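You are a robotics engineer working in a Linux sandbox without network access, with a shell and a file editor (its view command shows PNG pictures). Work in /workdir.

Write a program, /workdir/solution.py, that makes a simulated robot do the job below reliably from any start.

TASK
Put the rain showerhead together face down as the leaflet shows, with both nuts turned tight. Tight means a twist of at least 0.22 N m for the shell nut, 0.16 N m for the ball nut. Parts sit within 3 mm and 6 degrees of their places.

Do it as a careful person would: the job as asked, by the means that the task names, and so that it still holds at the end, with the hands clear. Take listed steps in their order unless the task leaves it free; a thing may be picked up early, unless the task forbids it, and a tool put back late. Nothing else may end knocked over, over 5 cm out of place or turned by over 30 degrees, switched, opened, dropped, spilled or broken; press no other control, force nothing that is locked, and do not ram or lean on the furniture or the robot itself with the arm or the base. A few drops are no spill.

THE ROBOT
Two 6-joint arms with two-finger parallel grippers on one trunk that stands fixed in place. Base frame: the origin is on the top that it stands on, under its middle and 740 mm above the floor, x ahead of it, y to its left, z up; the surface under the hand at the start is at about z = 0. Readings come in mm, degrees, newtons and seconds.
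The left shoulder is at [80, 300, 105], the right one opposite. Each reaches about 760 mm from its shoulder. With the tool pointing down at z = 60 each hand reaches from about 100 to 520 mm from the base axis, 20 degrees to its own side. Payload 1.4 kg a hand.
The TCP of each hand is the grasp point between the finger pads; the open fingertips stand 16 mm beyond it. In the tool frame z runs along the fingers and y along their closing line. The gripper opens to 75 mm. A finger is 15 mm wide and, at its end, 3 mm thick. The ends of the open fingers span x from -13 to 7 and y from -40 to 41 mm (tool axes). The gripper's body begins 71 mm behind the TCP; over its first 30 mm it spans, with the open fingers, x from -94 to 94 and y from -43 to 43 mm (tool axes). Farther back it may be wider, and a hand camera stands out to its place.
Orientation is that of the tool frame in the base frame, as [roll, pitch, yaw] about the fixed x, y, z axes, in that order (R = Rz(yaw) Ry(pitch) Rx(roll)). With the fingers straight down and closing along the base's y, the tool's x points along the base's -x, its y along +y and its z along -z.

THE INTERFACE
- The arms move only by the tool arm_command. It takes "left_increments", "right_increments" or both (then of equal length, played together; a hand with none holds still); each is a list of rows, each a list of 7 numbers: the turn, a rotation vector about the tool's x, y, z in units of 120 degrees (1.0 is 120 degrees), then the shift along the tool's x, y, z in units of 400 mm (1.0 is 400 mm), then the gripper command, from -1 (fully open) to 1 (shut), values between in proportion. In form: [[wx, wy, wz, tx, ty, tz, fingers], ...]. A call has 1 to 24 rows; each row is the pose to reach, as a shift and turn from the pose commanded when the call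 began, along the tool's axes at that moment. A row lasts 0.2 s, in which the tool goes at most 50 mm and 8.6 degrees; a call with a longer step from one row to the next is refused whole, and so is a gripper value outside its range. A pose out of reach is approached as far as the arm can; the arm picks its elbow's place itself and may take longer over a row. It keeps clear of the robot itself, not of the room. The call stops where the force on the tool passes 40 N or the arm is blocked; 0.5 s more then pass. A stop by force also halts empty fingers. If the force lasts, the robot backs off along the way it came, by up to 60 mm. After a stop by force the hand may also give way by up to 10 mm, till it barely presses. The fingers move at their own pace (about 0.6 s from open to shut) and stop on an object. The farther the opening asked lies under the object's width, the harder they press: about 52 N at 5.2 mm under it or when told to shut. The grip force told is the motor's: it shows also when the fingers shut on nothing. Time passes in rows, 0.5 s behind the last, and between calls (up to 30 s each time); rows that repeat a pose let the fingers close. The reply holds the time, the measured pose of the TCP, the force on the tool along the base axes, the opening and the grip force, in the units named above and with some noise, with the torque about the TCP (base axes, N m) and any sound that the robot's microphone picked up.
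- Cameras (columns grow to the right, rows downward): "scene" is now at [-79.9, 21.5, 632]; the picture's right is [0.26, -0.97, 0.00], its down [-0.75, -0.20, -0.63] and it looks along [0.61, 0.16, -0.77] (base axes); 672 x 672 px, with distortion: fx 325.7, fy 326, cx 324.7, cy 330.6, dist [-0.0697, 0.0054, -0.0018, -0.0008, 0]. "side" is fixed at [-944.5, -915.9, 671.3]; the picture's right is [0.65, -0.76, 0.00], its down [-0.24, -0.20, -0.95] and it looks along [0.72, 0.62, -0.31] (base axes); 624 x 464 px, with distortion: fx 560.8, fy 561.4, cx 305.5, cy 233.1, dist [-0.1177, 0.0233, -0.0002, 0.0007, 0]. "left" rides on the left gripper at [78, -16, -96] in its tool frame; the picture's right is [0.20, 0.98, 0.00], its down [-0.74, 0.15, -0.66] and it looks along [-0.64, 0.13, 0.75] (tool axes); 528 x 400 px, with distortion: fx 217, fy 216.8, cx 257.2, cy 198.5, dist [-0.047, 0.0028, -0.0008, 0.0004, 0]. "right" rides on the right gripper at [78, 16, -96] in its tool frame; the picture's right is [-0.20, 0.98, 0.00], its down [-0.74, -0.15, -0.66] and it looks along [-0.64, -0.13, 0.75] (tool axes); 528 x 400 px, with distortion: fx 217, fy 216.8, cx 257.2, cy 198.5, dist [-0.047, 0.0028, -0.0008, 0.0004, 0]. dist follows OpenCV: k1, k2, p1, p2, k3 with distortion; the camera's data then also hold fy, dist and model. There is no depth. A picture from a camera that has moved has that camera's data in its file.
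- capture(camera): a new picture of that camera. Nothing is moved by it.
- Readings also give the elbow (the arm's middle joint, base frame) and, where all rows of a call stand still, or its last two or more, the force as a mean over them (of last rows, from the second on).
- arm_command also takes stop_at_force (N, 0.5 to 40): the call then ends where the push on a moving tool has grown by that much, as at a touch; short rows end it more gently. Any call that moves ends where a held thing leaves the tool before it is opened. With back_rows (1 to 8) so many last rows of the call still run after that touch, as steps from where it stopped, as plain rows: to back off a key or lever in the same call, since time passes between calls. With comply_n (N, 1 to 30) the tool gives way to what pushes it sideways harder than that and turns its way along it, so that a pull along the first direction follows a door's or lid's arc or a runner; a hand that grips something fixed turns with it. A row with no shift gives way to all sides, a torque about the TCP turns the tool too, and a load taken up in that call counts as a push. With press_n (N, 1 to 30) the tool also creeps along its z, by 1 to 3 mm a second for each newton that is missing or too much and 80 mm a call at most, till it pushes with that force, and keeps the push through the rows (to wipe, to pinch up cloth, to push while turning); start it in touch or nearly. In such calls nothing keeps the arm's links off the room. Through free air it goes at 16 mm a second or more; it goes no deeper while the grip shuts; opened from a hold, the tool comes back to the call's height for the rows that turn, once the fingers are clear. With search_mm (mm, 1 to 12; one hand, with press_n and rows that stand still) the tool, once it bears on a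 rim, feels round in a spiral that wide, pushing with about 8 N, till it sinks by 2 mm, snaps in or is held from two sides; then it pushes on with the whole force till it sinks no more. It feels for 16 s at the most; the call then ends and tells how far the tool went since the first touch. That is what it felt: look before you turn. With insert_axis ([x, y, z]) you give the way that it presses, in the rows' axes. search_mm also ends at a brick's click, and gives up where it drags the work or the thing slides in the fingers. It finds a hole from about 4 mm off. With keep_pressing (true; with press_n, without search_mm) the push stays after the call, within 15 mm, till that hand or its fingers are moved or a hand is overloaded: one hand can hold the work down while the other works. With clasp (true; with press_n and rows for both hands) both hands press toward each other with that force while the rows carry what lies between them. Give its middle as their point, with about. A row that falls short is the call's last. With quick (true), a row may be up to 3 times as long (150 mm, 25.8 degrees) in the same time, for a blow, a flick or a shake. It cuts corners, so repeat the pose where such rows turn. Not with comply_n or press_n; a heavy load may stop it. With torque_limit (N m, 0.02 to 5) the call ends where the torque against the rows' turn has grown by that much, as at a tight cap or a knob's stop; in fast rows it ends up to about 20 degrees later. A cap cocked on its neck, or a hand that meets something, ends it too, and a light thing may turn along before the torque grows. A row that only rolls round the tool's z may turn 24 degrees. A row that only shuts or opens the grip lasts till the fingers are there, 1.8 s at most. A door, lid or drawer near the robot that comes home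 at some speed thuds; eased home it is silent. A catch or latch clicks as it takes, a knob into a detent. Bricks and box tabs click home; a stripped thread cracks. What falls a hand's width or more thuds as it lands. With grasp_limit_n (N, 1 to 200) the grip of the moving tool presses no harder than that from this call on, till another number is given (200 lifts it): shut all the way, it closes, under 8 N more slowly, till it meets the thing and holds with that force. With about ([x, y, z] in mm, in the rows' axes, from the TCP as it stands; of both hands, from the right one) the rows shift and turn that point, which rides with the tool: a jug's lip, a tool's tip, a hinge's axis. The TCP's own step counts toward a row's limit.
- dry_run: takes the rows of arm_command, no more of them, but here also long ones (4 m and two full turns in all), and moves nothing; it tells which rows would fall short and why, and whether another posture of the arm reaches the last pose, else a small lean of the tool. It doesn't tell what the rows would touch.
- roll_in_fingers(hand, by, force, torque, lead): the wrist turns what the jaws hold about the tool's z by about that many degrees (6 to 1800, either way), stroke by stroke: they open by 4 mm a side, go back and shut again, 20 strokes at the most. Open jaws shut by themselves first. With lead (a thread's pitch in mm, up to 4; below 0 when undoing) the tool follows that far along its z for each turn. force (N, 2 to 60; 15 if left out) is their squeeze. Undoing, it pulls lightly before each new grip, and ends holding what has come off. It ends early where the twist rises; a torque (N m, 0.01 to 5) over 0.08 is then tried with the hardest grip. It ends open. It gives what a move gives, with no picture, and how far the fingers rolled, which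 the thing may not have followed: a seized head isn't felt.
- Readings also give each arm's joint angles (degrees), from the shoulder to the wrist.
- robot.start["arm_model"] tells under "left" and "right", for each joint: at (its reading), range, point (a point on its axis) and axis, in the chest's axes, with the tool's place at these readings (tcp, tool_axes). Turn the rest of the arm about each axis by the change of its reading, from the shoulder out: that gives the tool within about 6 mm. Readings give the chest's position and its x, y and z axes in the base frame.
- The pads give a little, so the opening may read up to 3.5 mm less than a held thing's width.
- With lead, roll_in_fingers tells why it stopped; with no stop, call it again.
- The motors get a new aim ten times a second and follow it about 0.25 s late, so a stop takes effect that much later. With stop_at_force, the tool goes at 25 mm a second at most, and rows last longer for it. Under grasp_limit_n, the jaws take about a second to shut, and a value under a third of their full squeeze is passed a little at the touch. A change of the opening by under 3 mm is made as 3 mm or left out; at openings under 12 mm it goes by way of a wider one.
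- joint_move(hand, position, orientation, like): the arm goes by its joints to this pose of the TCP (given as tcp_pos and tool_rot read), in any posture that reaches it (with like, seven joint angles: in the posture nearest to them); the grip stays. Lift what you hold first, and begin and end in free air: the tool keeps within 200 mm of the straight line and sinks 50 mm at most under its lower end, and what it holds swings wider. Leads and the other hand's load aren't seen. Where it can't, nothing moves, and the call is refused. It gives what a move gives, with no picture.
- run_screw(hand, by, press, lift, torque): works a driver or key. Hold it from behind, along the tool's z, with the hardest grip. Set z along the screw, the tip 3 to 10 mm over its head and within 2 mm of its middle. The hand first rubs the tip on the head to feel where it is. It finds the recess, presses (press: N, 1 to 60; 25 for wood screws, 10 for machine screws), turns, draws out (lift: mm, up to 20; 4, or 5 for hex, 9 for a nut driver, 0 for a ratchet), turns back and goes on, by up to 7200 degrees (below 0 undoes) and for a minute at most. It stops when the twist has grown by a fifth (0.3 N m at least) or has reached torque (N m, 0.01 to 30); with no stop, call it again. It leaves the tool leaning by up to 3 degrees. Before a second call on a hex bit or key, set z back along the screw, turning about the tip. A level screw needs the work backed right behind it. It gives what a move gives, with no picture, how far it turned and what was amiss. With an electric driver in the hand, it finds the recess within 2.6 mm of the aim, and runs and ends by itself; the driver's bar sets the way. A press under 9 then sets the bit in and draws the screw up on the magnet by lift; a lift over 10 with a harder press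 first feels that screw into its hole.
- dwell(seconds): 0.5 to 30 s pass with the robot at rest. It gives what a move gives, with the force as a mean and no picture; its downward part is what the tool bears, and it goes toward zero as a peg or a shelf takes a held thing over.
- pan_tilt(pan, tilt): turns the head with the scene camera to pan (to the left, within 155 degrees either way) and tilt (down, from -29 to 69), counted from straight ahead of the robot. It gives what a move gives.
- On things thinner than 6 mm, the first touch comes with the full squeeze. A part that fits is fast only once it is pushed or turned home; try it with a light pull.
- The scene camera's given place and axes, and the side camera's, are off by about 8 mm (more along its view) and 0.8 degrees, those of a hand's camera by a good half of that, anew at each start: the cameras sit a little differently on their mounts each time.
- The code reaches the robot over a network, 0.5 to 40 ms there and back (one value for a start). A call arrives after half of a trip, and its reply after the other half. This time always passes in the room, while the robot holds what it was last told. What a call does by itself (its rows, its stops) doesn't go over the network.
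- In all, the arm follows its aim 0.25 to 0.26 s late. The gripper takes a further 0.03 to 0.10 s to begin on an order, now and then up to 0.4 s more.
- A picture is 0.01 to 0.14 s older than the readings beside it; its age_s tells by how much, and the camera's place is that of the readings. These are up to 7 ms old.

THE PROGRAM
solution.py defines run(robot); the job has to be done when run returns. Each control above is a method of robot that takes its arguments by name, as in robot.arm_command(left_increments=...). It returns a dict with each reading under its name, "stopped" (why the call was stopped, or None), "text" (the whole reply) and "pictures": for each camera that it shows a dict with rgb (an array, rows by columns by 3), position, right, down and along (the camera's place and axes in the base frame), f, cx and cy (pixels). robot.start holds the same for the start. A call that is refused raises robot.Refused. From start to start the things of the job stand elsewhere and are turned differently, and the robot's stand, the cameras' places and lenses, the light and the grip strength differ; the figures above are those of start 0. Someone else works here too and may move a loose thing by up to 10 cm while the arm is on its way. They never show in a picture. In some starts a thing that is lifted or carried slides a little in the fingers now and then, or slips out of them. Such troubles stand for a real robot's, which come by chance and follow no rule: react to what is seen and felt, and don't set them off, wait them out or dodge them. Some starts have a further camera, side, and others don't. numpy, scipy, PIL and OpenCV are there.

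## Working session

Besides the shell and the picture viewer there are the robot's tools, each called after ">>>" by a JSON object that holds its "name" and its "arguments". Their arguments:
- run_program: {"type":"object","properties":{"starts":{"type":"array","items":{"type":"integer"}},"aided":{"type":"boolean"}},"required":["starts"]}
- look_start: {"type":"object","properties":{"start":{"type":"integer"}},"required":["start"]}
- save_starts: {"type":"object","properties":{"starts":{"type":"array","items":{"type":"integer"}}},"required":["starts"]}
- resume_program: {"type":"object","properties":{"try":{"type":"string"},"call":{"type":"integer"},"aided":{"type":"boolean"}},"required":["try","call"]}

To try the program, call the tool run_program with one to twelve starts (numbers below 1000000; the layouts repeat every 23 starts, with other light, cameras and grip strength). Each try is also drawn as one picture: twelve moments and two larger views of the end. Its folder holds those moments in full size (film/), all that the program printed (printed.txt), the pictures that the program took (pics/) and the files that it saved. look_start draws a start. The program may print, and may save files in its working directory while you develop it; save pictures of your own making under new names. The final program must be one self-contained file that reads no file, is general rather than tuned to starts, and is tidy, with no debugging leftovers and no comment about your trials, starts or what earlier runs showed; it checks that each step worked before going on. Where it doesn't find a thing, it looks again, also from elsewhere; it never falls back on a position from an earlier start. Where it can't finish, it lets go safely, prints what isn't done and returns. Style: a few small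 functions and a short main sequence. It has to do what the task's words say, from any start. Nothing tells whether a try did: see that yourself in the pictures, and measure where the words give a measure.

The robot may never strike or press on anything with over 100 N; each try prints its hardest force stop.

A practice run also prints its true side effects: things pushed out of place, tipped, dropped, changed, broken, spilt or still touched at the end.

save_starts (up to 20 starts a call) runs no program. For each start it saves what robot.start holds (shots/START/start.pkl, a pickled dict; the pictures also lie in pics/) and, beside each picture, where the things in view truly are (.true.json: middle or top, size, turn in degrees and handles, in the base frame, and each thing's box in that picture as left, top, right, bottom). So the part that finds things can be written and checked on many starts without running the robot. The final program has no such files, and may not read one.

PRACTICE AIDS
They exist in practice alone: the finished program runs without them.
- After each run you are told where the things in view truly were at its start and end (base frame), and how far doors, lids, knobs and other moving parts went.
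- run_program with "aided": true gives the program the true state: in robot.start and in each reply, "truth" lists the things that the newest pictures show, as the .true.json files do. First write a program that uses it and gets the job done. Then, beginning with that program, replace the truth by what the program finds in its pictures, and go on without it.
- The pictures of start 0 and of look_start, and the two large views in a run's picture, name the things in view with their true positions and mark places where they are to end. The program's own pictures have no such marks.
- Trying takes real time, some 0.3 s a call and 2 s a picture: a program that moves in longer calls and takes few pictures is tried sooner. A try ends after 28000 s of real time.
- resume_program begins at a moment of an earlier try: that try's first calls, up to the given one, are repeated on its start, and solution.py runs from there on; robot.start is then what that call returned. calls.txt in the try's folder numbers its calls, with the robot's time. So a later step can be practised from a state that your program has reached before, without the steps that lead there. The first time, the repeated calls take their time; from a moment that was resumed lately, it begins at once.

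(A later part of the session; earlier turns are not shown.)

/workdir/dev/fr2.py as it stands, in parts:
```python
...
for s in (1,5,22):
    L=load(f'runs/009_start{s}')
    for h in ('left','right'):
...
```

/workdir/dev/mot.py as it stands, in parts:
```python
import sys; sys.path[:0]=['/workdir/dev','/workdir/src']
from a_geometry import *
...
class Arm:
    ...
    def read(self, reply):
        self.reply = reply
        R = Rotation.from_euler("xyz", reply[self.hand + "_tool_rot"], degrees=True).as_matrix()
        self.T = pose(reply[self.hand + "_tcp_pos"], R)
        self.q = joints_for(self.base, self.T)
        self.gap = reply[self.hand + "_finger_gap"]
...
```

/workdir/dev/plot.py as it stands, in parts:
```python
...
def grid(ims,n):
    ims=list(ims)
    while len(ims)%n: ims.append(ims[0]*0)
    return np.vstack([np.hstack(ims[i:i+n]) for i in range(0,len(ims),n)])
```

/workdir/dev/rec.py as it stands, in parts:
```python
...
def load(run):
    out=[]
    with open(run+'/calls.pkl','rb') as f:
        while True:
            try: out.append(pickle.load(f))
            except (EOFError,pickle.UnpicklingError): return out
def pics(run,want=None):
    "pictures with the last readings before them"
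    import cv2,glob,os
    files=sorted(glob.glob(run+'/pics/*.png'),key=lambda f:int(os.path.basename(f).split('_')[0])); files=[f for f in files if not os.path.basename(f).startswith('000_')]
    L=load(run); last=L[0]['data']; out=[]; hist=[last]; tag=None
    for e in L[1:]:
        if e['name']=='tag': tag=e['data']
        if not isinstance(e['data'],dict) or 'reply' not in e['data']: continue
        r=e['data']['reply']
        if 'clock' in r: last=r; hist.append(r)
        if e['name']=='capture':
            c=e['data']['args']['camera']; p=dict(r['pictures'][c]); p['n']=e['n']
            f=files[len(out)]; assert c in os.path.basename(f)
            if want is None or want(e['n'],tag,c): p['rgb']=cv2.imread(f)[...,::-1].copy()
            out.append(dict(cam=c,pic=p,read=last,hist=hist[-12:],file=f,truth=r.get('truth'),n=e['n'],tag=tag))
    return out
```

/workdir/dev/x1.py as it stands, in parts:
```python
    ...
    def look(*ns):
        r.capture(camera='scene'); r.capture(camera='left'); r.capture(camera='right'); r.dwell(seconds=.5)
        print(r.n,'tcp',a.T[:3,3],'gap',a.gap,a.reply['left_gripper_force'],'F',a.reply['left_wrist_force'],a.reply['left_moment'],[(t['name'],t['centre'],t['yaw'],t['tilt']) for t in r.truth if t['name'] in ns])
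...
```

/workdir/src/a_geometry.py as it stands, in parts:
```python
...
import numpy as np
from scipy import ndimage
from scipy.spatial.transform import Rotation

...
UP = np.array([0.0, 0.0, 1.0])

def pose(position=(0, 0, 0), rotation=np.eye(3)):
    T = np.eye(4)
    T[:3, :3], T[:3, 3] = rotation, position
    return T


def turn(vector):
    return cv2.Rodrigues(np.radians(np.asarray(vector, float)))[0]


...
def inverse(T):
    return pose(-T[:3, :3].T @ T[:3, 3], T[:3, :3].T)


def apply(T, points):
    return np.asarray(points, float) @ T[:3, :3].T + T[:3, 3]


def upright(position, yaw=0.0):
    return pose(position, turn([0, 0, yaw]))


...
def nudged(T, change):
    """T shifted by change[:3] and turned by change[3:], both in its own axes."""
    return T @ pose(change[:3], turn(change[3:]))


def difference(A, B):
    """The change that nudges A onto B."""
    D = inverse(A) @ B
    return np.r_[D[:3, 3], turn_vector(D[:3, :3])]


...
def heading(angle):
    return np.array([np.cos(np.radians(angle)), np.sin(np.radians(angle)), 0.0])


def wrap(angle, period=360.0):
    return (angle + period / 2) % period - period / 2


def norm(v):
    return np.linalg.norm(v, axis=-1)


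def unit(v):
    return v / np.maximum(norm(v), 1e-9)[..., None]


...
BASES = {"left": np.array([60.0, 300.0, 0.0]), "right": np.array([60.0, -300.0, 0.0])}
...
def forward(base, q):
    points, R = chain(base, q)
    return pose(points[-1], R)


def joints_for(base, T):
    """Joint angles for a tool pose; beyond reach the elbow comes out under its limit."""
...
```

View /workdir/m1.png

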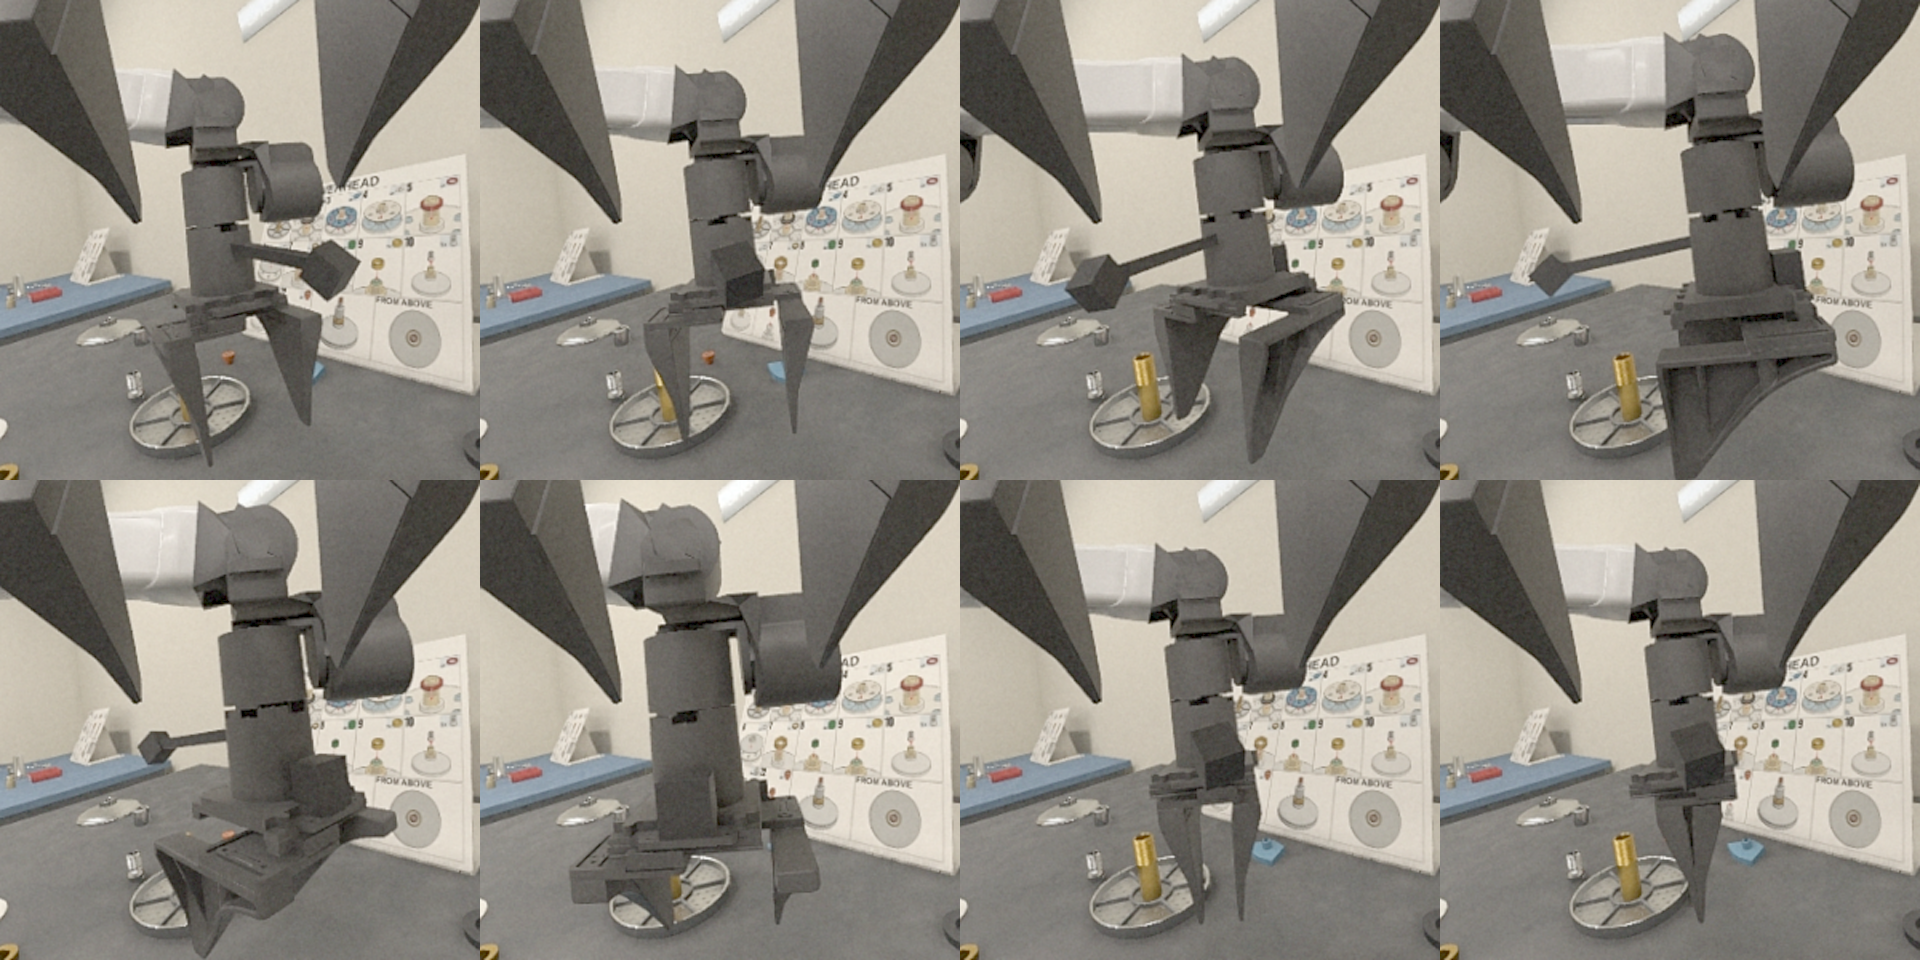

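```bash
cd /workdir; cat > src/b_shapes.py <<'E'
from a_geometry import *

# ------------------------------------------------------------------ shapes
# A mark is a short piece of something visible: its point, its direction and its look.

EDGE, BRIGHT_LINE, DARK_LINE = 0, 1, 2


def circle(radius, z, look=EDGE, centre=(0, 0, 0), span=360):
    count = int(np.clip(radius * span / 150, 14, 60))
    a = np.radians((np.arange(count) + 0.5) / count * span - span / 2)
    points = np.c_[radius * np.cos(a), radius * np.sin(a), z + 0 * a] + centre
    return np.c_[points, -np.sin(a), np.cos(a), 0 * a, look + 0 * a]


def stroke(start, end, count, look=EDGE):
    start, end = np.array([start, end], float)
    points = start + np.outer((np.arange(count) + 0.5) / count, end - start)
    return np.c_[points, np.tile([*unit(end - start), look], (count, 1))]


def dot(radius, angle, z):
    point = heading(angle) * radius + UP * z
    return np.vstack([stroke(point - axis, point + axis, 1, DARK_LINE) for axis in np.eye(3)[:2]])


def mirrored(*marks):
    return np.vstack([np.vstack(marks) * [1, side, 1, 1, side, 1, 1] for side in (1, -1)])


def sixfold(*marks):
    m = np.vstack(marks)
    turns = [turn([0, 0, 60 * k]) for k in range(6)]
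    return np.vstack([np.c_[m[:, :3] @ R, m[:, 3:6] @ R, m[:, 6]] for R in turns])


class Block:
    """A convex solid."""

    def __init__(self, corners):
        self.corners = np.array(corners, float)
        self.planes = np.unique(ConvexHull(self.corners).equations.round(4), axis=0)
        self.middle = (self.corners.min(0) + self.corners.max(0)) / 2
        self.extent = norm(self.corners - self.middle).max()

    def contains(self, points, margin=1.5):
        return (points @ self.planes[:, :3].T + self.planes[:, 3]).max(-1) < margin


class Shape:
    """A turned part, from its profile of (radius, height), with the origin under its middle."""

    def __init__(self, profile, colour=None, marks=None, extra=(), slab=None, period=0):
        self.profile = np.array(profile, float)
        self.colour, self.slab, self.period = colour, slab, period
        corners = [circle(r, z) for r, z in profile if r > 0]
        self.marks = np.vstack([*(marks or corners), *extra])
        self.radius = max(norm(self.marks[:, :2]).max(), self.profile[:, 0].max())
        self.height = self.profile[:, 1].max()
        self.middle = UP * self.height / 2
        self.extent = np.hypot(self.radius, self.height / 2)
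        section = np.zeros((320, 320), np.uint8)
        cv2.fillPoly(section, [np.int32(self.profile * 4 + [0, 4])], 1)
        self.section = cv2.erode(section, np.ones((3, 3))) > 0
        steps = np.diff(self.profile, axis=0)
        self.walls = np.array([[*(start + step * (k + 0.5) / count), *unit(step[::-1] * [1, -1])]
                               for start, step in zip(self.profile, steps)
                               for count in [int(norm(step) / 3) + 1] for k in range(count)])

    def contains(self, points):
        cell = np.clip([points[..., 2] * 4 + 4.5, norm(points[..., :2]) * 4 + 0.5], 0, 319)
        inside = self.section[tuple(cell.astype(int))]
        return inside | self.slab.contains(points, -0.3) if self.slab else inside

    def outline(self, eye):
        """The marks, and the lines along which the outer walls turn away from the eye."""
        r, z, out, up = self.walls[self.walls[:, 2] > 0.1].T
        cosine = (out * r + up * (z - eye[2])) / (out * norm(eye[:2]) + 1e-9)
        marks = [self.marks]
        for side in (1, -1):
            a = np.arctan2(eye[1], eye[0]) + side * np.arccos(np.clip(cosine, -1, 1))
            points = np.c_[r * np.cos(a), r * np.sin(a), z]
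            along = unit(np.cross(np.c_[out * np.cos(a), out * np.sin(a), up], points - eye))
            marks.append(np.c_[points, along, EDGE + 0 * a][np.abs(cosine) < 1])
        return np.vstack(marks)

    def surface(self):
        points = np.vstack([circle(r, z)[::3, :3] for r, z in self.walls[:, :2]])
        if self.slab:
            top = self.slab.corners[self.slab.corners[:, 2] > 0]
            points = np.vstack([points[::3], top * [0.5, 0.5, 1], top * [0.85, 0.85, 1]])
        return points[::len(points) // 120 + 1]


def ring(inner, outer, height, colour):
    return Shape([(inner, 0), (outer, 0), (outer, height), (inner, height)], colour)


def face_plate():
    rows = [(34.4, 11.1), (45.1, 17.1), (54.9, 7.1), (54.9, 20.1), (63.7, 10.3), (63.7, 21.1)]
    sector = sixfold(mirrored(*[dot(r, angle, 3.1) for r, angle in rows]),
                     dot(45.1, 0, 3.1), dot(63.7, 0, 3.1),
                     stroke(heading(30) * 30 + UP * 7.2, heading(30) * 68 + UP * 7.2, 6, BRIGHT_LINE))
    marks = [sector, circle(75, 0), circle(73.5, 13.0, BRIGHT_LINE), circle(26.2, 7.3, BRIGHT_LINE),
             circle(13.2, 3.1), circle(13.2, 46.0), circle(12.9, 76), circle(10.0, 76)]
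    profile = [(0, 0), (75, 0), (75, 13), (72, 13), (72, 3), (13.2, 3), (13.2, 76), (10, 76), (10, 70), (0, 70)]
    return Shape(profile, marks=marks, period=60)


def nozzle_pad():
    """The origin is under the boss and x points to the plate's rim."""
    inner, outer = np.array([-22.0, 14.0, 0]), np.array([12.0, 33.5, 0])
    marks = [circle(6.1, 20), circle(3.5, 20)]
    for z in (0, 8.0):
        arc = circle(70, z, centre=(-49.5, 0, 0), span=54)[::2]
        marks += [arc, mirrored(stroke(inner + UP * z, outer + UP * z, 9),
                                stroke(inner + UP * z, inner * [1, 0, 0] + UP * z, 3))]
    plan = np.vstack([arc[:, :3] * [1, 1, 0], inner, outer, inner * [1, -1, 0], outer * [1, -1, 0]])
    slab = Block(np.vstack([plan, plan + UP * 8.0]))
    return Shape([(3.5, 8), (6.5, 8), (6.5, 20), (3.5, 20)], "blue", marks, slab=slab, period=360)


def spreader_disc():
    holes = sixfold(circle(8.5, 3.0, centre=(50.0, 0, 0)))
    profile = [(14.0, 0), (69, 0), (69, 3.0), (21.0, 3.0), (21.0, 14), (14.0, 14)]
    return Shape(profile, "white", extra=[holes], period=60)


def back_shell():
    profile = [(72, 0), (75, 0), (75, 5.0), (66, 11), (45, 19), (21.0, 23.0), (21.0, 35), (14.0, 35), (14.0, 20)]
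    return Shape(profile, marks=[circle(75, 0), circle(21.0, 23.0), circle(20.8, 35), circle(14.0, 35)])


def ball_joint():
    ball = [(12.5 * np.sin(a), 11.0 - 12.5 * np.cos(a)) for a in np.radians(np.arange(30, 136, 15))]
    profile = [(0, 0), *ball, (10.5, 21.0), (10.5, 39), (7.5, 39), (7.5, 30), (0, 30)]
    return Shape(profile, marks=[circle(10.5, 21.0), circle(10.2, 39), circle(7.5, 39)])


def ball_nut():
    profile = [(14, 0), (18, 0), (18, 32), (11.5, 32), (11.5, 29), (14, 29)]
    return Shape(profile, marks=[circle(18, 0), circle(17.8, 31.0), circle(11.5, 32)])


SHAPES = {
    "face plate": face_plate(),
    "jet ring": ring(14.0, 24, 9.0, "black"),
    "nozzle pad": nozzle_pad(),
    "spreader disc": spreader_disc(),
    "stem seal": ring(14.0, 19, 8.0, "red"),
    "back shell": back_shell(),
    "shell nut": ring(13.5, 21, 11.0, "brass"),
    "flow limiter": Shape([(0, 0), (9, 0), (9, 12.0), (0, 12.0)], "green"),
    "ball seat": ring(10.0, 13, 10.1, "yellow"),
    "ball joint": ball_joint(),
    "ball nut": ball_nut(),
    "inlet strainer": Shape([(0, 0), (6.5, 0), (6.5, 7.0), (9.5, 7.0), (9.5, 16), (5.5, 16), (0, 16)], "orange"),
}

# The gripper in the tool frame; a finger's y counts from its inner face.
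FINGER = [(x, y, z) for z, back, front, thick in [(16, -3, 4, 3), (8, -9, 6, 4), (-42, -58, 8, 22), (-64, -94, 8, 22)]
          for x in (back, front) for y in (0, thick)]
FINGERS = {side: Block(np.array(FINGER) * [1, side, 1]) for side in (1, -1)}
PALM = Block([(x, y, z) for x in (-85, -5) for y in (-45, 45) for z in (-55, -90)])
E
cat > src/c_vision.py <<'E'
from b_shapes import *

# ---------------------------------------------------------------- pictures

HUES = {"red": (3, 11), "orange": (21, 10), "brass": (37, 12), "yellow": (44, 12),
        "green": (122, 35), "blue": (203, 25)}


def sample(image, pixels, how=cv2.INTER_LINEAR):
    flat = np.float32(pixels).reshape(len(pixels), -1, 2)
    values = cv2.remap(image, flat, None, how, borderMode=cv2.BORDER_REPLICATE)
    return values.reshape(pixels.shape[:-1] + image.shape[2:])


def ramp(value, low, high):
    return np.clip((value - low) / (high - low), 0, 1)


class Picture:
    """A camera picture with the grey of the table made neutral, and its edge directions."""

    def __init__(self, data):
        self.focal = np.array([data["f"], data.get("fy", data["f"])])
        self.centre = np.array([data["cx"], data["cy"]])
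        self.lens = np.array(data.get("dist", [0.0] * 5), float)
        rgb = np.float32(data["rgb"])
        self.size = np.array(rgb.shape[1::-1])
        some = cv2.resize(rgb, (48, 48), interpolation=cv2.INTER_AREA).reshape(-1, 3) + 1
        dark = some[some.sum(1) <= np.median(some.sum(1))]
        self.rgb = rgb / np.median(dark / dark.mean(1, keepdims=True), axis=0)
        self.soft = cv2.GaussianBlur(self.rgb, (0, 0), 0.8)
        dx, dy = (cv2.Sobel(self.soft, -1, *order, scale=1 / 8) for order in ((1, 0), (0, 1)))
        tensor = [cv2.transform(product, np.full((1, 3), 1 / 3)) for product in (dx * dx, dy * dy, dx * dy)]
        xx, yy, xy = (cv2.GaussianBlur(t, (0, 0), 0.7) for t in tensor)
        self.grain = max(np.sqrt(np.percentile((xx + yy)[::4, ::4], 35)), 0.3)
        self.directions = np.dstack([xx - yy, 2 * xy]) / (xx + yy + (3 * self.grain) ** 2)[..., None]

    def project(self, points):
        x, y = np.clip(points[:, :2] / np.maximum(points[:, 2:], 1), -1.8, 1.8).T
        k1, k2, p1, p2, k3 = self.lens
        s = x * x + y * y
        radial = 1 + s * (k1 + s * (k2 + s * k3)) + 2 * (p1 * y + p2 * x)
        return np.c_[x * radial + p2 * s, y * radial + p1 * s] * self.focal + self.centre

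    def ray(self, pixel):
        flat = ((pixel - self.centre) / self.focal).reshape(1, 1, 2)
        return unit(np.r_[cv2.undistortPoints(flat, np.eye(3), self.lens).ravel(), 1])

    def shows(self, points, border=4):
        pixels = self.project(points)
        return (points[:, 2] > 20) & np.all((pixels > border) & (pixels < self.size - border), axis=1)

    def marks(self, T, marks):
        """Where marks appear, and the direction across them."""
        pixels = self.project(apply(T, marks[:, :3]))
        along = unit(self.project(apply(T, marks[:, :3] + 0.1 * marks[:, 3:6])) - pixels)
        return pixels, along[:, ::-1] * [1, -1]

    def likeness(self, colour, pixels):
        """From 0 to 1: how well the picture has this colour at rows of pixels."""
        hue, saturation, value = cv2.split(cv2.cvtColor(sample(self.soft, pixels), cv2.COLOR_RGB2HSV))
        if colour == "white":
            return ramp(value, 90, 140) * ramp(saturation, 0.4, 0.25)
        if colour == "black":
            return ramp(value, 110, 75)
        middle, width = HUES[colour]
        return ramp(np.abs(wrap(hue - middle)), 1.5 * width, 0.7 * width) * ramp(saturation, 0.15, 0.3)

    def offsets(self, pixels, across, looks, reach):
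        """For each mark: how far across it the best match lies, and how clear that is."""
        steps = np.arange(-6.5, 6.6, 0.5)
        line = pixels[:, None] + steps[:, None] * across[:, None]
        beside = (across[:, ::-1] * [1, -1])[:, None] * 0.8
        strip = sum(sample(self.rgb, line + k * beside, cv2.INTER_CUBIC) for k in (-1, 0, 1)) / 3
        slope = norm(ndimage.gaussian_filter1d(strip, 1.3, axis=1, order=1)) * 2 / np.sqrt(3)
        grey = strip.mean(2)
        ridge = ndimage.gaussian_filter1d(grey, 1.6, axis=1) - ndimage.gaussian_filter1d(grey, 3.5, axis=1)
        response = np.choose(looks.astype(int)[:, None], [slope, ridge, -ridge])[:, 3:-3]
        before, here, after = response[:, :-2], response[:, 1:-1], response[:, 2:]
        peaks = np.maximum(here, 0) * (here >= before) * (here > after)
        best = np.arange(len(pixels)), (peaks * np.exp(-(steps[4:-4] / reach) ** 2)).argmax(1)
        between = (after - before)[best] / np.maximum((2 * here - before - after)[best], 1e-6) / 4
        clarity = peaks[best] ** 2 / (peaks[best] ** 2 + (4 * self.grain) ** 2)
        return steps[4:-4][best[1]] + np.clip(between, -0.25, 0.25), clarity

    def slide(self, T, shape, marks, surface, spread):
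        """T moved across the picture, within its spread, to where the shape matches best."""
        middle = self.project(apply(T, [shape.middle]))[0]
        moves = np.array([self.project(apply(nudged(T, d), [shape.middle]))[0] - middle for d in np.eye(6)])
        spread = moves.T @ spread @ moves + np.eye(2)
        wide, high = np.minimum(3.5 * np.sqrt(np.diag(spread)), 45).astype(int)
        shifts = np.mgrid[-wide:wide + 1, -high:high + 1].reshape(2, -1).T
        distance = np.sum(shifts @ np.linalg.inv(spread) * shifts, axis=1)
        keep = (distance < 13) & ((shifts.sum(1) % 2 == 0) | (len(shifts) < 600))
        shifts, distance = shifts[keep], distance[keep]
        lines = marks[marks[:, 6] != DARK_LINE]
        pixels, (x, y) = (lambda p, a: (p, a.T))(*self.marks(T, lines[::len(lines) // 120 + 1]))
        found = sample(self.directions, pixels[:, None] + shifts)
        score = np.einsum("msk,mk->s", found, np.c_[x * x - y * y, 2 * x * y]) / len(pixels)
        if shape.colour and len(surface):
            score += 0.6 * (self.likeness(shape.colour, self.project(apply(T, surface))[:, None] + shifts).mean(0) - 1)
        best = np.argmax(score - 0.012 * distance)
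        centre = apply(T, shape.middle)
        return pose(self.ray(middle + shifts[best]) * norm(centre) - centre) @ T, score[best]

    def refine(self, T, marks, expected, spread):
        """Fits T to the marks' matches. Gives it with what they tell of it, and the share that agrees."""
        prior = np.linalg.inv(spread + np.diag([0.3] * 3 + [0.1] * 3))
        for reach in (3.0, 2.5, 2.0, 1.5, 1.5, None):
            pixels, across = self.marks(T, marks)
            offsets, clarity = self.offsets(pixels, across, marks[:, 6], reach or 1.5)
            shifted = [self.project(apply(T, marks[:, :3] + axis)) - pixels for axis in np.eye(3) * 0.1]
            pull = np.einsum("amk,mk->ma", shifted, across) * 10
            slopes = np.c_[pull, np.radians(np.cross(marks[:, :3], pull))]
            weights = clarity / (1 + (offsets / (0.33 * (reach or 1.5))) ** 2)
            weighted = slopes.T * weights / (0.3 ** 2 * (1 + weights.sum() / 20))
            information, tug = weighted @ slopes, weighted @ offsets
            if reach:
                T = nudged(T, np.linalg.solve(information + prior, tug + prior @ difference(T, expected)))
        return T, information, tug, np.mean(clarity * (np.abs(offsets) < 0.8))
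E
sed -i 's/^from scipy.spatial.transform import Rotation/from scipy.spatial import ConvexHull\nfrom scipy.spatial.transform import Rotation/' src/a_geometry.py
cd src; python -c "
from c_vision import *
for k,s in SHAPES.items(): print(k,len(s.marks),len(s.outline(np.array([100,0,100.]))),len(s.surface()))"
```

```text
face plate 500 560 116
jet ring 180 188 98
nozzle pad 102 112 49
spreader disc 406 418 107
stem seal 156 162 97
back shell 192 214 116
shell nut 164 172 76
flow limiter 42 52 77
ball seat 110 118 82
ball joint 67 105 88
ball nut 112 134 85
inlet strainer 88 102 97
```

```bash
cd /workdir; python - <<'E'
import re
s=open('src/b_shapes.py').read()
old=s[s.index("        self.middle = (self.corners.min(0)"):s.index("class Shape:")]
new='''
    def hides(self, points, eye, margin=2.0):
        near, far = (p @ self.planes[:, :3].T + self.planes[:, 3] - margin for p in (points, eye))
        crossing = near / (near - far + 1e-9)
        enters = np.where(near > far, crossing, 0).max(1, initial=0)
        return enters < np.where(near > far, 1, crossing).min(1, initial=1)


'''
s=s.replace(old,new)
old=s[s.index("    def contains(self, points):"):s.index("    def outline")]
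new='''    def hides(self, points, eye):
        hidden = self.slab.hides(points, eye, -0.3) if self.slab else np.zeros(len(points), bool)
        rays = unit(eye - points)
        along = np.sum((self.middle - points) * rays, axis=1)
        half = np.sqrt(np.maximum(self.extent ** 2 + along ** 2 - norm(self.middle - points) ** 2, 0))
        near = (half > 0) & (along + half > 0)
        steps = np.linspace(np.maximum(along - half, 0.7), along + half, int(self.extent * 0.6) + 12).T[near]
        x, y, z = np.moveaxis(points[near, None] + steps[..., None] * rays[near, None], 2, 0)
        cells = np.clip([z * 4 + 4.5, np.sqrt(x * x + y * y) * 4 + 0.5], 0, 319).astype(int)
        hidden[near] |= self.section[tuple(cells)].any(1)
        return hidden

'''
s=s.replace(old,new)
open('src/b_shapes.py','w').write(s)
E
cat > src/d_world.py <<'E'
from c_vision import *

# ------------------------------------------------- what is known, and how well
# One Kalman filter holds the arms' errors, the cameras' mounts and the parts' poses.


def carried(T):
    """Takes a small shift and turn from T's own axes to those of its parent."""
    R = T[:3, :3]
    A = np.kron(np.eye(2), R)
    A[:3, 3:] = np.radians(np.cross(T[:3, 3], R.T).T)
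    return A


class Body:
    """Something whose pose T is counted from its parent: the room, a hand or the plate."""

    def __init__(self, world, T, sigmas, parent=None):
        self.world, self.T, self.parent = world, T, parent
        self.slot = world.add(self, sigmas)

    def pose(self):
        return self.parent.pose() @ self.T if self.parent else self.T

    def position(self):
        return self.pose()[:3, 3]

    def adjust(self, change):
        self.T = nudged(self.T, change)

    def freedom(self):
        return np.eye(6)

    def motions(self):
        """How the body moves in the room with each unknown of the filter."""
        J = self.parent.motions() if self.parent else np.zeros((6, len(self.world.spread)))
        J[:, self.slot] += carried(self.pose()) @ self.freedom()
        return J

    def seen_from(self, other=None):
        """Its pose as counted from another body, and how that changes with each unknown."""
        T, J = self.pose(), self.motions()
        if other is None:
            return T, carried(inverse(T)) @ J
        return inverse(other.pose()) @ T, carried(inverse(T)) @ (J - other.motions())

    def loosen(self, sigmas):
        self.world.spread[self.slot, self.slot] += np.diag(np.square(sigmas))

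    def reset(self, T, sigmas, parent=None):
        self.T, self.parent = T, parent
        self.world.spread[self.slot] = self.world.spread[:, self.slot] = 0
        self.loosen(sigmas)

    def attach(self, parent):
        F = np.eye(len(self.world.spread))
        self.T, F[self.slot] = self.seen_from(parent)
        self.parent, self.world.spread = parent, F @ self.world.spread @ F.T


class Part(Body):
    def __init__(self, world, name):
        super().__init__(world, np.eye(4), np.zeros(6))
        self.name, self.shape, self.known = name, SHAPES[name], False


class World:
    def __init__(self):
        self.bodies, self.spread = [], np.zeros((0, 0))
        self.hands, self.parts = [], []

    def add(self, body, sigmas):
        self.bodies.append(body)
        self.spread = block_diag(self.spread, np.diag(np.square(sigmas)))
        return slice(len(self.spread) - len(sigmas), len(self.spread))

    def learn(self, body, other, T, information, tug=0):
        """Takes in that the body was found at T as counted from the other."""
        done = np.zeros(len(self.spread))
        for _ in range(3):
            expected, H = body.seen_from(other)
            gain = self.spread @ H.T @ np.linalg.inv(np.eye(6) + information @ H @ self.spread @ H.T)
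            change = gain @ (information @ (difference(expected, T) + H @ done) + tug) - done
            for each in self.bodies:
                each.adjust(change[each.slot])
            done += change
            if np.abs(change).max() < 0.7:
                break
        spread = self.spread - gain @ information @ (H @ self.spread)
        self.spread = (spread + spread.T) / 2

    def solids(self):
        solids = [(part.pose(), part.shape) for part in self.parts if part.known]
        for hand in self.hands:
            solids += [(hand.T @ pose([0, side * hand.gap / 2, 0]), FINGERS[side]) for side in FINGERS]
            solids.append((hand.T, PALM))
        return solids

    def in_sight(self, picture, camera, points):
        C = camera.pose()
        free = picture.shows(apply(inverse(C), points))
        for T, solid in self.solids():
            if free.any():
                free[free] = ~solid.hides(*(apply(inverse(T), p) for p in (points[free], C[:3, 3])))
        return free

    def match(self, picture, camera, part):
        """Fits the part to the picture near where it is expected; None if too little of it shows."""
        expected, H = part.seen_from(camera)
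        spread, shape = H @ self.spread @ H.T, part.shape
        if not picture.shows(apply(expected, [shape.middle]), -shape.radius / 2)[0]:
            return None
        marks, surface = shape.outline(inverse(expected)[:3, 3]), shape.points
        free = self.in_sight(picture, camera, apply(part.pose(), np.vstack([marks[:, :3], surface])))
        marks, surface = marks[free[:len(marks)]], surface[free[len(marks):]]
        if len(marks) < 14:
            return None
        T, score = picture.slide(expected, shape, marks, surface, spread)
        T, information, tug, agreement = picture.refine(T, marks, expected, spread)
        return SimpleNamespace(T=T, information=information, tug=tug, agreement=agreement, score=score,
                               marks=marks, expected=expected, surface=surface, spread=spread)
E
sed -i 's/^from scipy import ndimage/from scipy import ndimage\nfrom scipy.linalg import block_diag/; s/^import cv2/from types import SimpleNamespace\n\nimport cv2/' src/a_geometry.py
python - <<'E'
s=open('/workdir/src/b_shapes.py').read()
s=s.replace("""for k in range(count)])

    def hides""","""for k in range(count)])
        self.points = self.surface()

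    def hides""")
open('/workdir/src/b_shapes.py','w').write(s)
E
cat > dev/cal1.py <<'E'
import os; os.environ['OMP_NUM_THREADS']=os.environ['OPENBLAS_NUM_THREADS']='1'
import sys; sys.path[:0]=['/workdir/dev','/workdir/src']
from d_world import *
from rec import pics,load
from plot import *
import pickle,time
np.set_printoptions(precision=2,suppress=True,linewidth=170)
def campose(p): 
    U,_,V=np.linalg.svd(np.array([p['right'],p['down'],p['along']],float).T); return pose(p['position'],U@V)
def toolpose(r,h): return pose(r[h+'_tcp_pos'],Rotation.from_euler('xyz',r[h+'_tool_rot'],degrees=True).as_matrix())
class Hand(Body):
    def __init__(s,w,h):
        super().__init__(w,np.eye(4),[2]*6+[12]*3+[.5]*6); s.base=BASES[h]; s.x=np.zeros(15); s.gap=75; w.hands.append(s)
    def model(s,x): return forward(s.base+x[6:9],s.q+x[:6]+x[9:])
    def adjust(s,c): s.x=s.x+c; s.T=s.model(s.x)
    def freedom(s):
        J=np.array([difference(s.T,s.model(s.x+d*.01))*100 for d in np.eye(15)[:9]]).T; return np.c_[J,J[:,:6]]
    def set(s,q):
        s.q=q; s.x[9:]=0; i=np.arange(s.slot.start+9,s.slot.stop); P=s.world.spread; P[i]=0; P[:,i]=0; P[i,i]=.5**2; s.T=s.model(s.x)
def draw(pic,Ms,zoom=2):
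    im=cv2.resize((255*np.clip(pic.rgb[...,::-1]/255,0,1)**.7).astype(np.uint8),None,fx=zoom,fy=zoom,interpolation=cv2.INTER_CUBIC)
    for name,m,ok in Ms:
        px,_=pic.marks(m.T,m.marks)
        for u in px: cv2.circle(im,tuple(np.int32(np.round(((u+.5)*zoom-.5)*16))),10,(0,255,0) if ok else (0,0,255),-1,cv2.LINE_AA,4)
        cv2.putText(im,f'{m.agreement:.2f}',tuple(np.int32(px.max(0)*zoom)),0,.45,(0,255,255))
    return im
if __name__=='__main__':
  for s in map(int,sys.argv[1:]):
    run=f'runs/009_start{s}'; P=[p for p in pics(run) if p['tag']=='cal']; L=load(run)
    w=World(); H={h:Hand(w,h) for h in BASES}; C={}
    for h in BASES:
        H[h].set(joints_for(BASES[h],toolpose(L[0]['data'],h)))
        C[h]=Body(w,inverse(toolpose(L[0]['data'],h))@campose(L[0]['data']['pictures'][h]),[3]*3+[.4]*3,H[h])
    for t in L[0]['data']['truth']:
        p=Part(w,t['name']); p.known=True; w.parts.append(p)
        T=upright(np.array(t['centre'])*[1,1,0],t['yaw'])
        p.reset(T,[.35,.35,.05,.02,.02,.35] if t['name']!='nozzle pad' else [1.5,.35,.05,.02,.02,.35])
    out=[]; ims=[]; t0=time.time()
    for e in P:
        h=e['cam']; 
        for k in BASES: H[k].set(joints_for(BASES[k],toolpose(e['read'],k)))
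        pic=Picture(e['pic']); Ms=[]
        for p in sorted(w.parts,key=lambda p:(p.shape.colour in (None,'black'),norm(p.position()-C[h].position()))):
            if norm(p.position()-C[h].position())>480: continue
            m=w.match(pic,C[h],p)
            if m is None: continue
            ok=m.agreement>.4; Ms.append((p.name,m,ok))
            if ok: w.learn(p,C[h],m.T,m.information,m.tug)
        T,J=C[h].seen_from()
        out.append(dict(h=h,q=H[h].q,C=T,S=J@w.spread@J.T,Ms=Ms,n=e['n'],file=e['file'],pic={k:v for k,v in e['pic'].items() if k!='rgb'},hist=[joints_for(BASES[h],toolpose(r,h)) for r in e['hist']]))
        if len(out) in (1,5,12,30): ims.append(draw(pic,Ms)[:620])
    print(s,len(P),(time.time()-t0)/len(P),H['left'].x[:9],H['right'].x[:9])
    for n in SHAPES:
        a=[m.agreement for o in out for k,m,_ in o['Ms'] if k==n]
        if a: print(f'  {n:15}',len(a),np.percentile(a,[5,25,50,75]))
    pickle.dump(out,open(f'dev/cal_{s}.pkl','wb')); cv2.imwrite('m1.png',grid(ims,2))
E
python dev/cal1.py 1
```

```text
1 56 0.11978663291249957 [ 0.08  0.46 -0.63  2.52 -0.74  1.32  5.25 -2.78 -2.68] [ -0.34   0.09  -1.52  -1.04   0.76  -1.49 -15.58   2.67  -9.02]
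  face plate      50 [0.62 0.7  0.72 0.74]
  jet ring        38 [0.81 0.85 0.87 0.89]
  nozzle pad      101 [0.54 0.66 0.73 0.79]
  spreader disc   38 [0.54 0.64 0.68 0.76]
  stem seal       30 [0.68 0.89 0.91 0.92]
  back shell      5 [0.78 0.8  0.81 0.83]
  shell nut       14 [0.83 0.92 0.95 0.96]
  flow limiter    6 [0.42 0.84 0.87 0.91]
  ball seat       8 [0.74 0.77 0.79 0.86]
  ball joint      33 [0.53 0.6  0.63 0.68]
  inlet strainer  9 [0.79 0.81 0.88 0.91]
```

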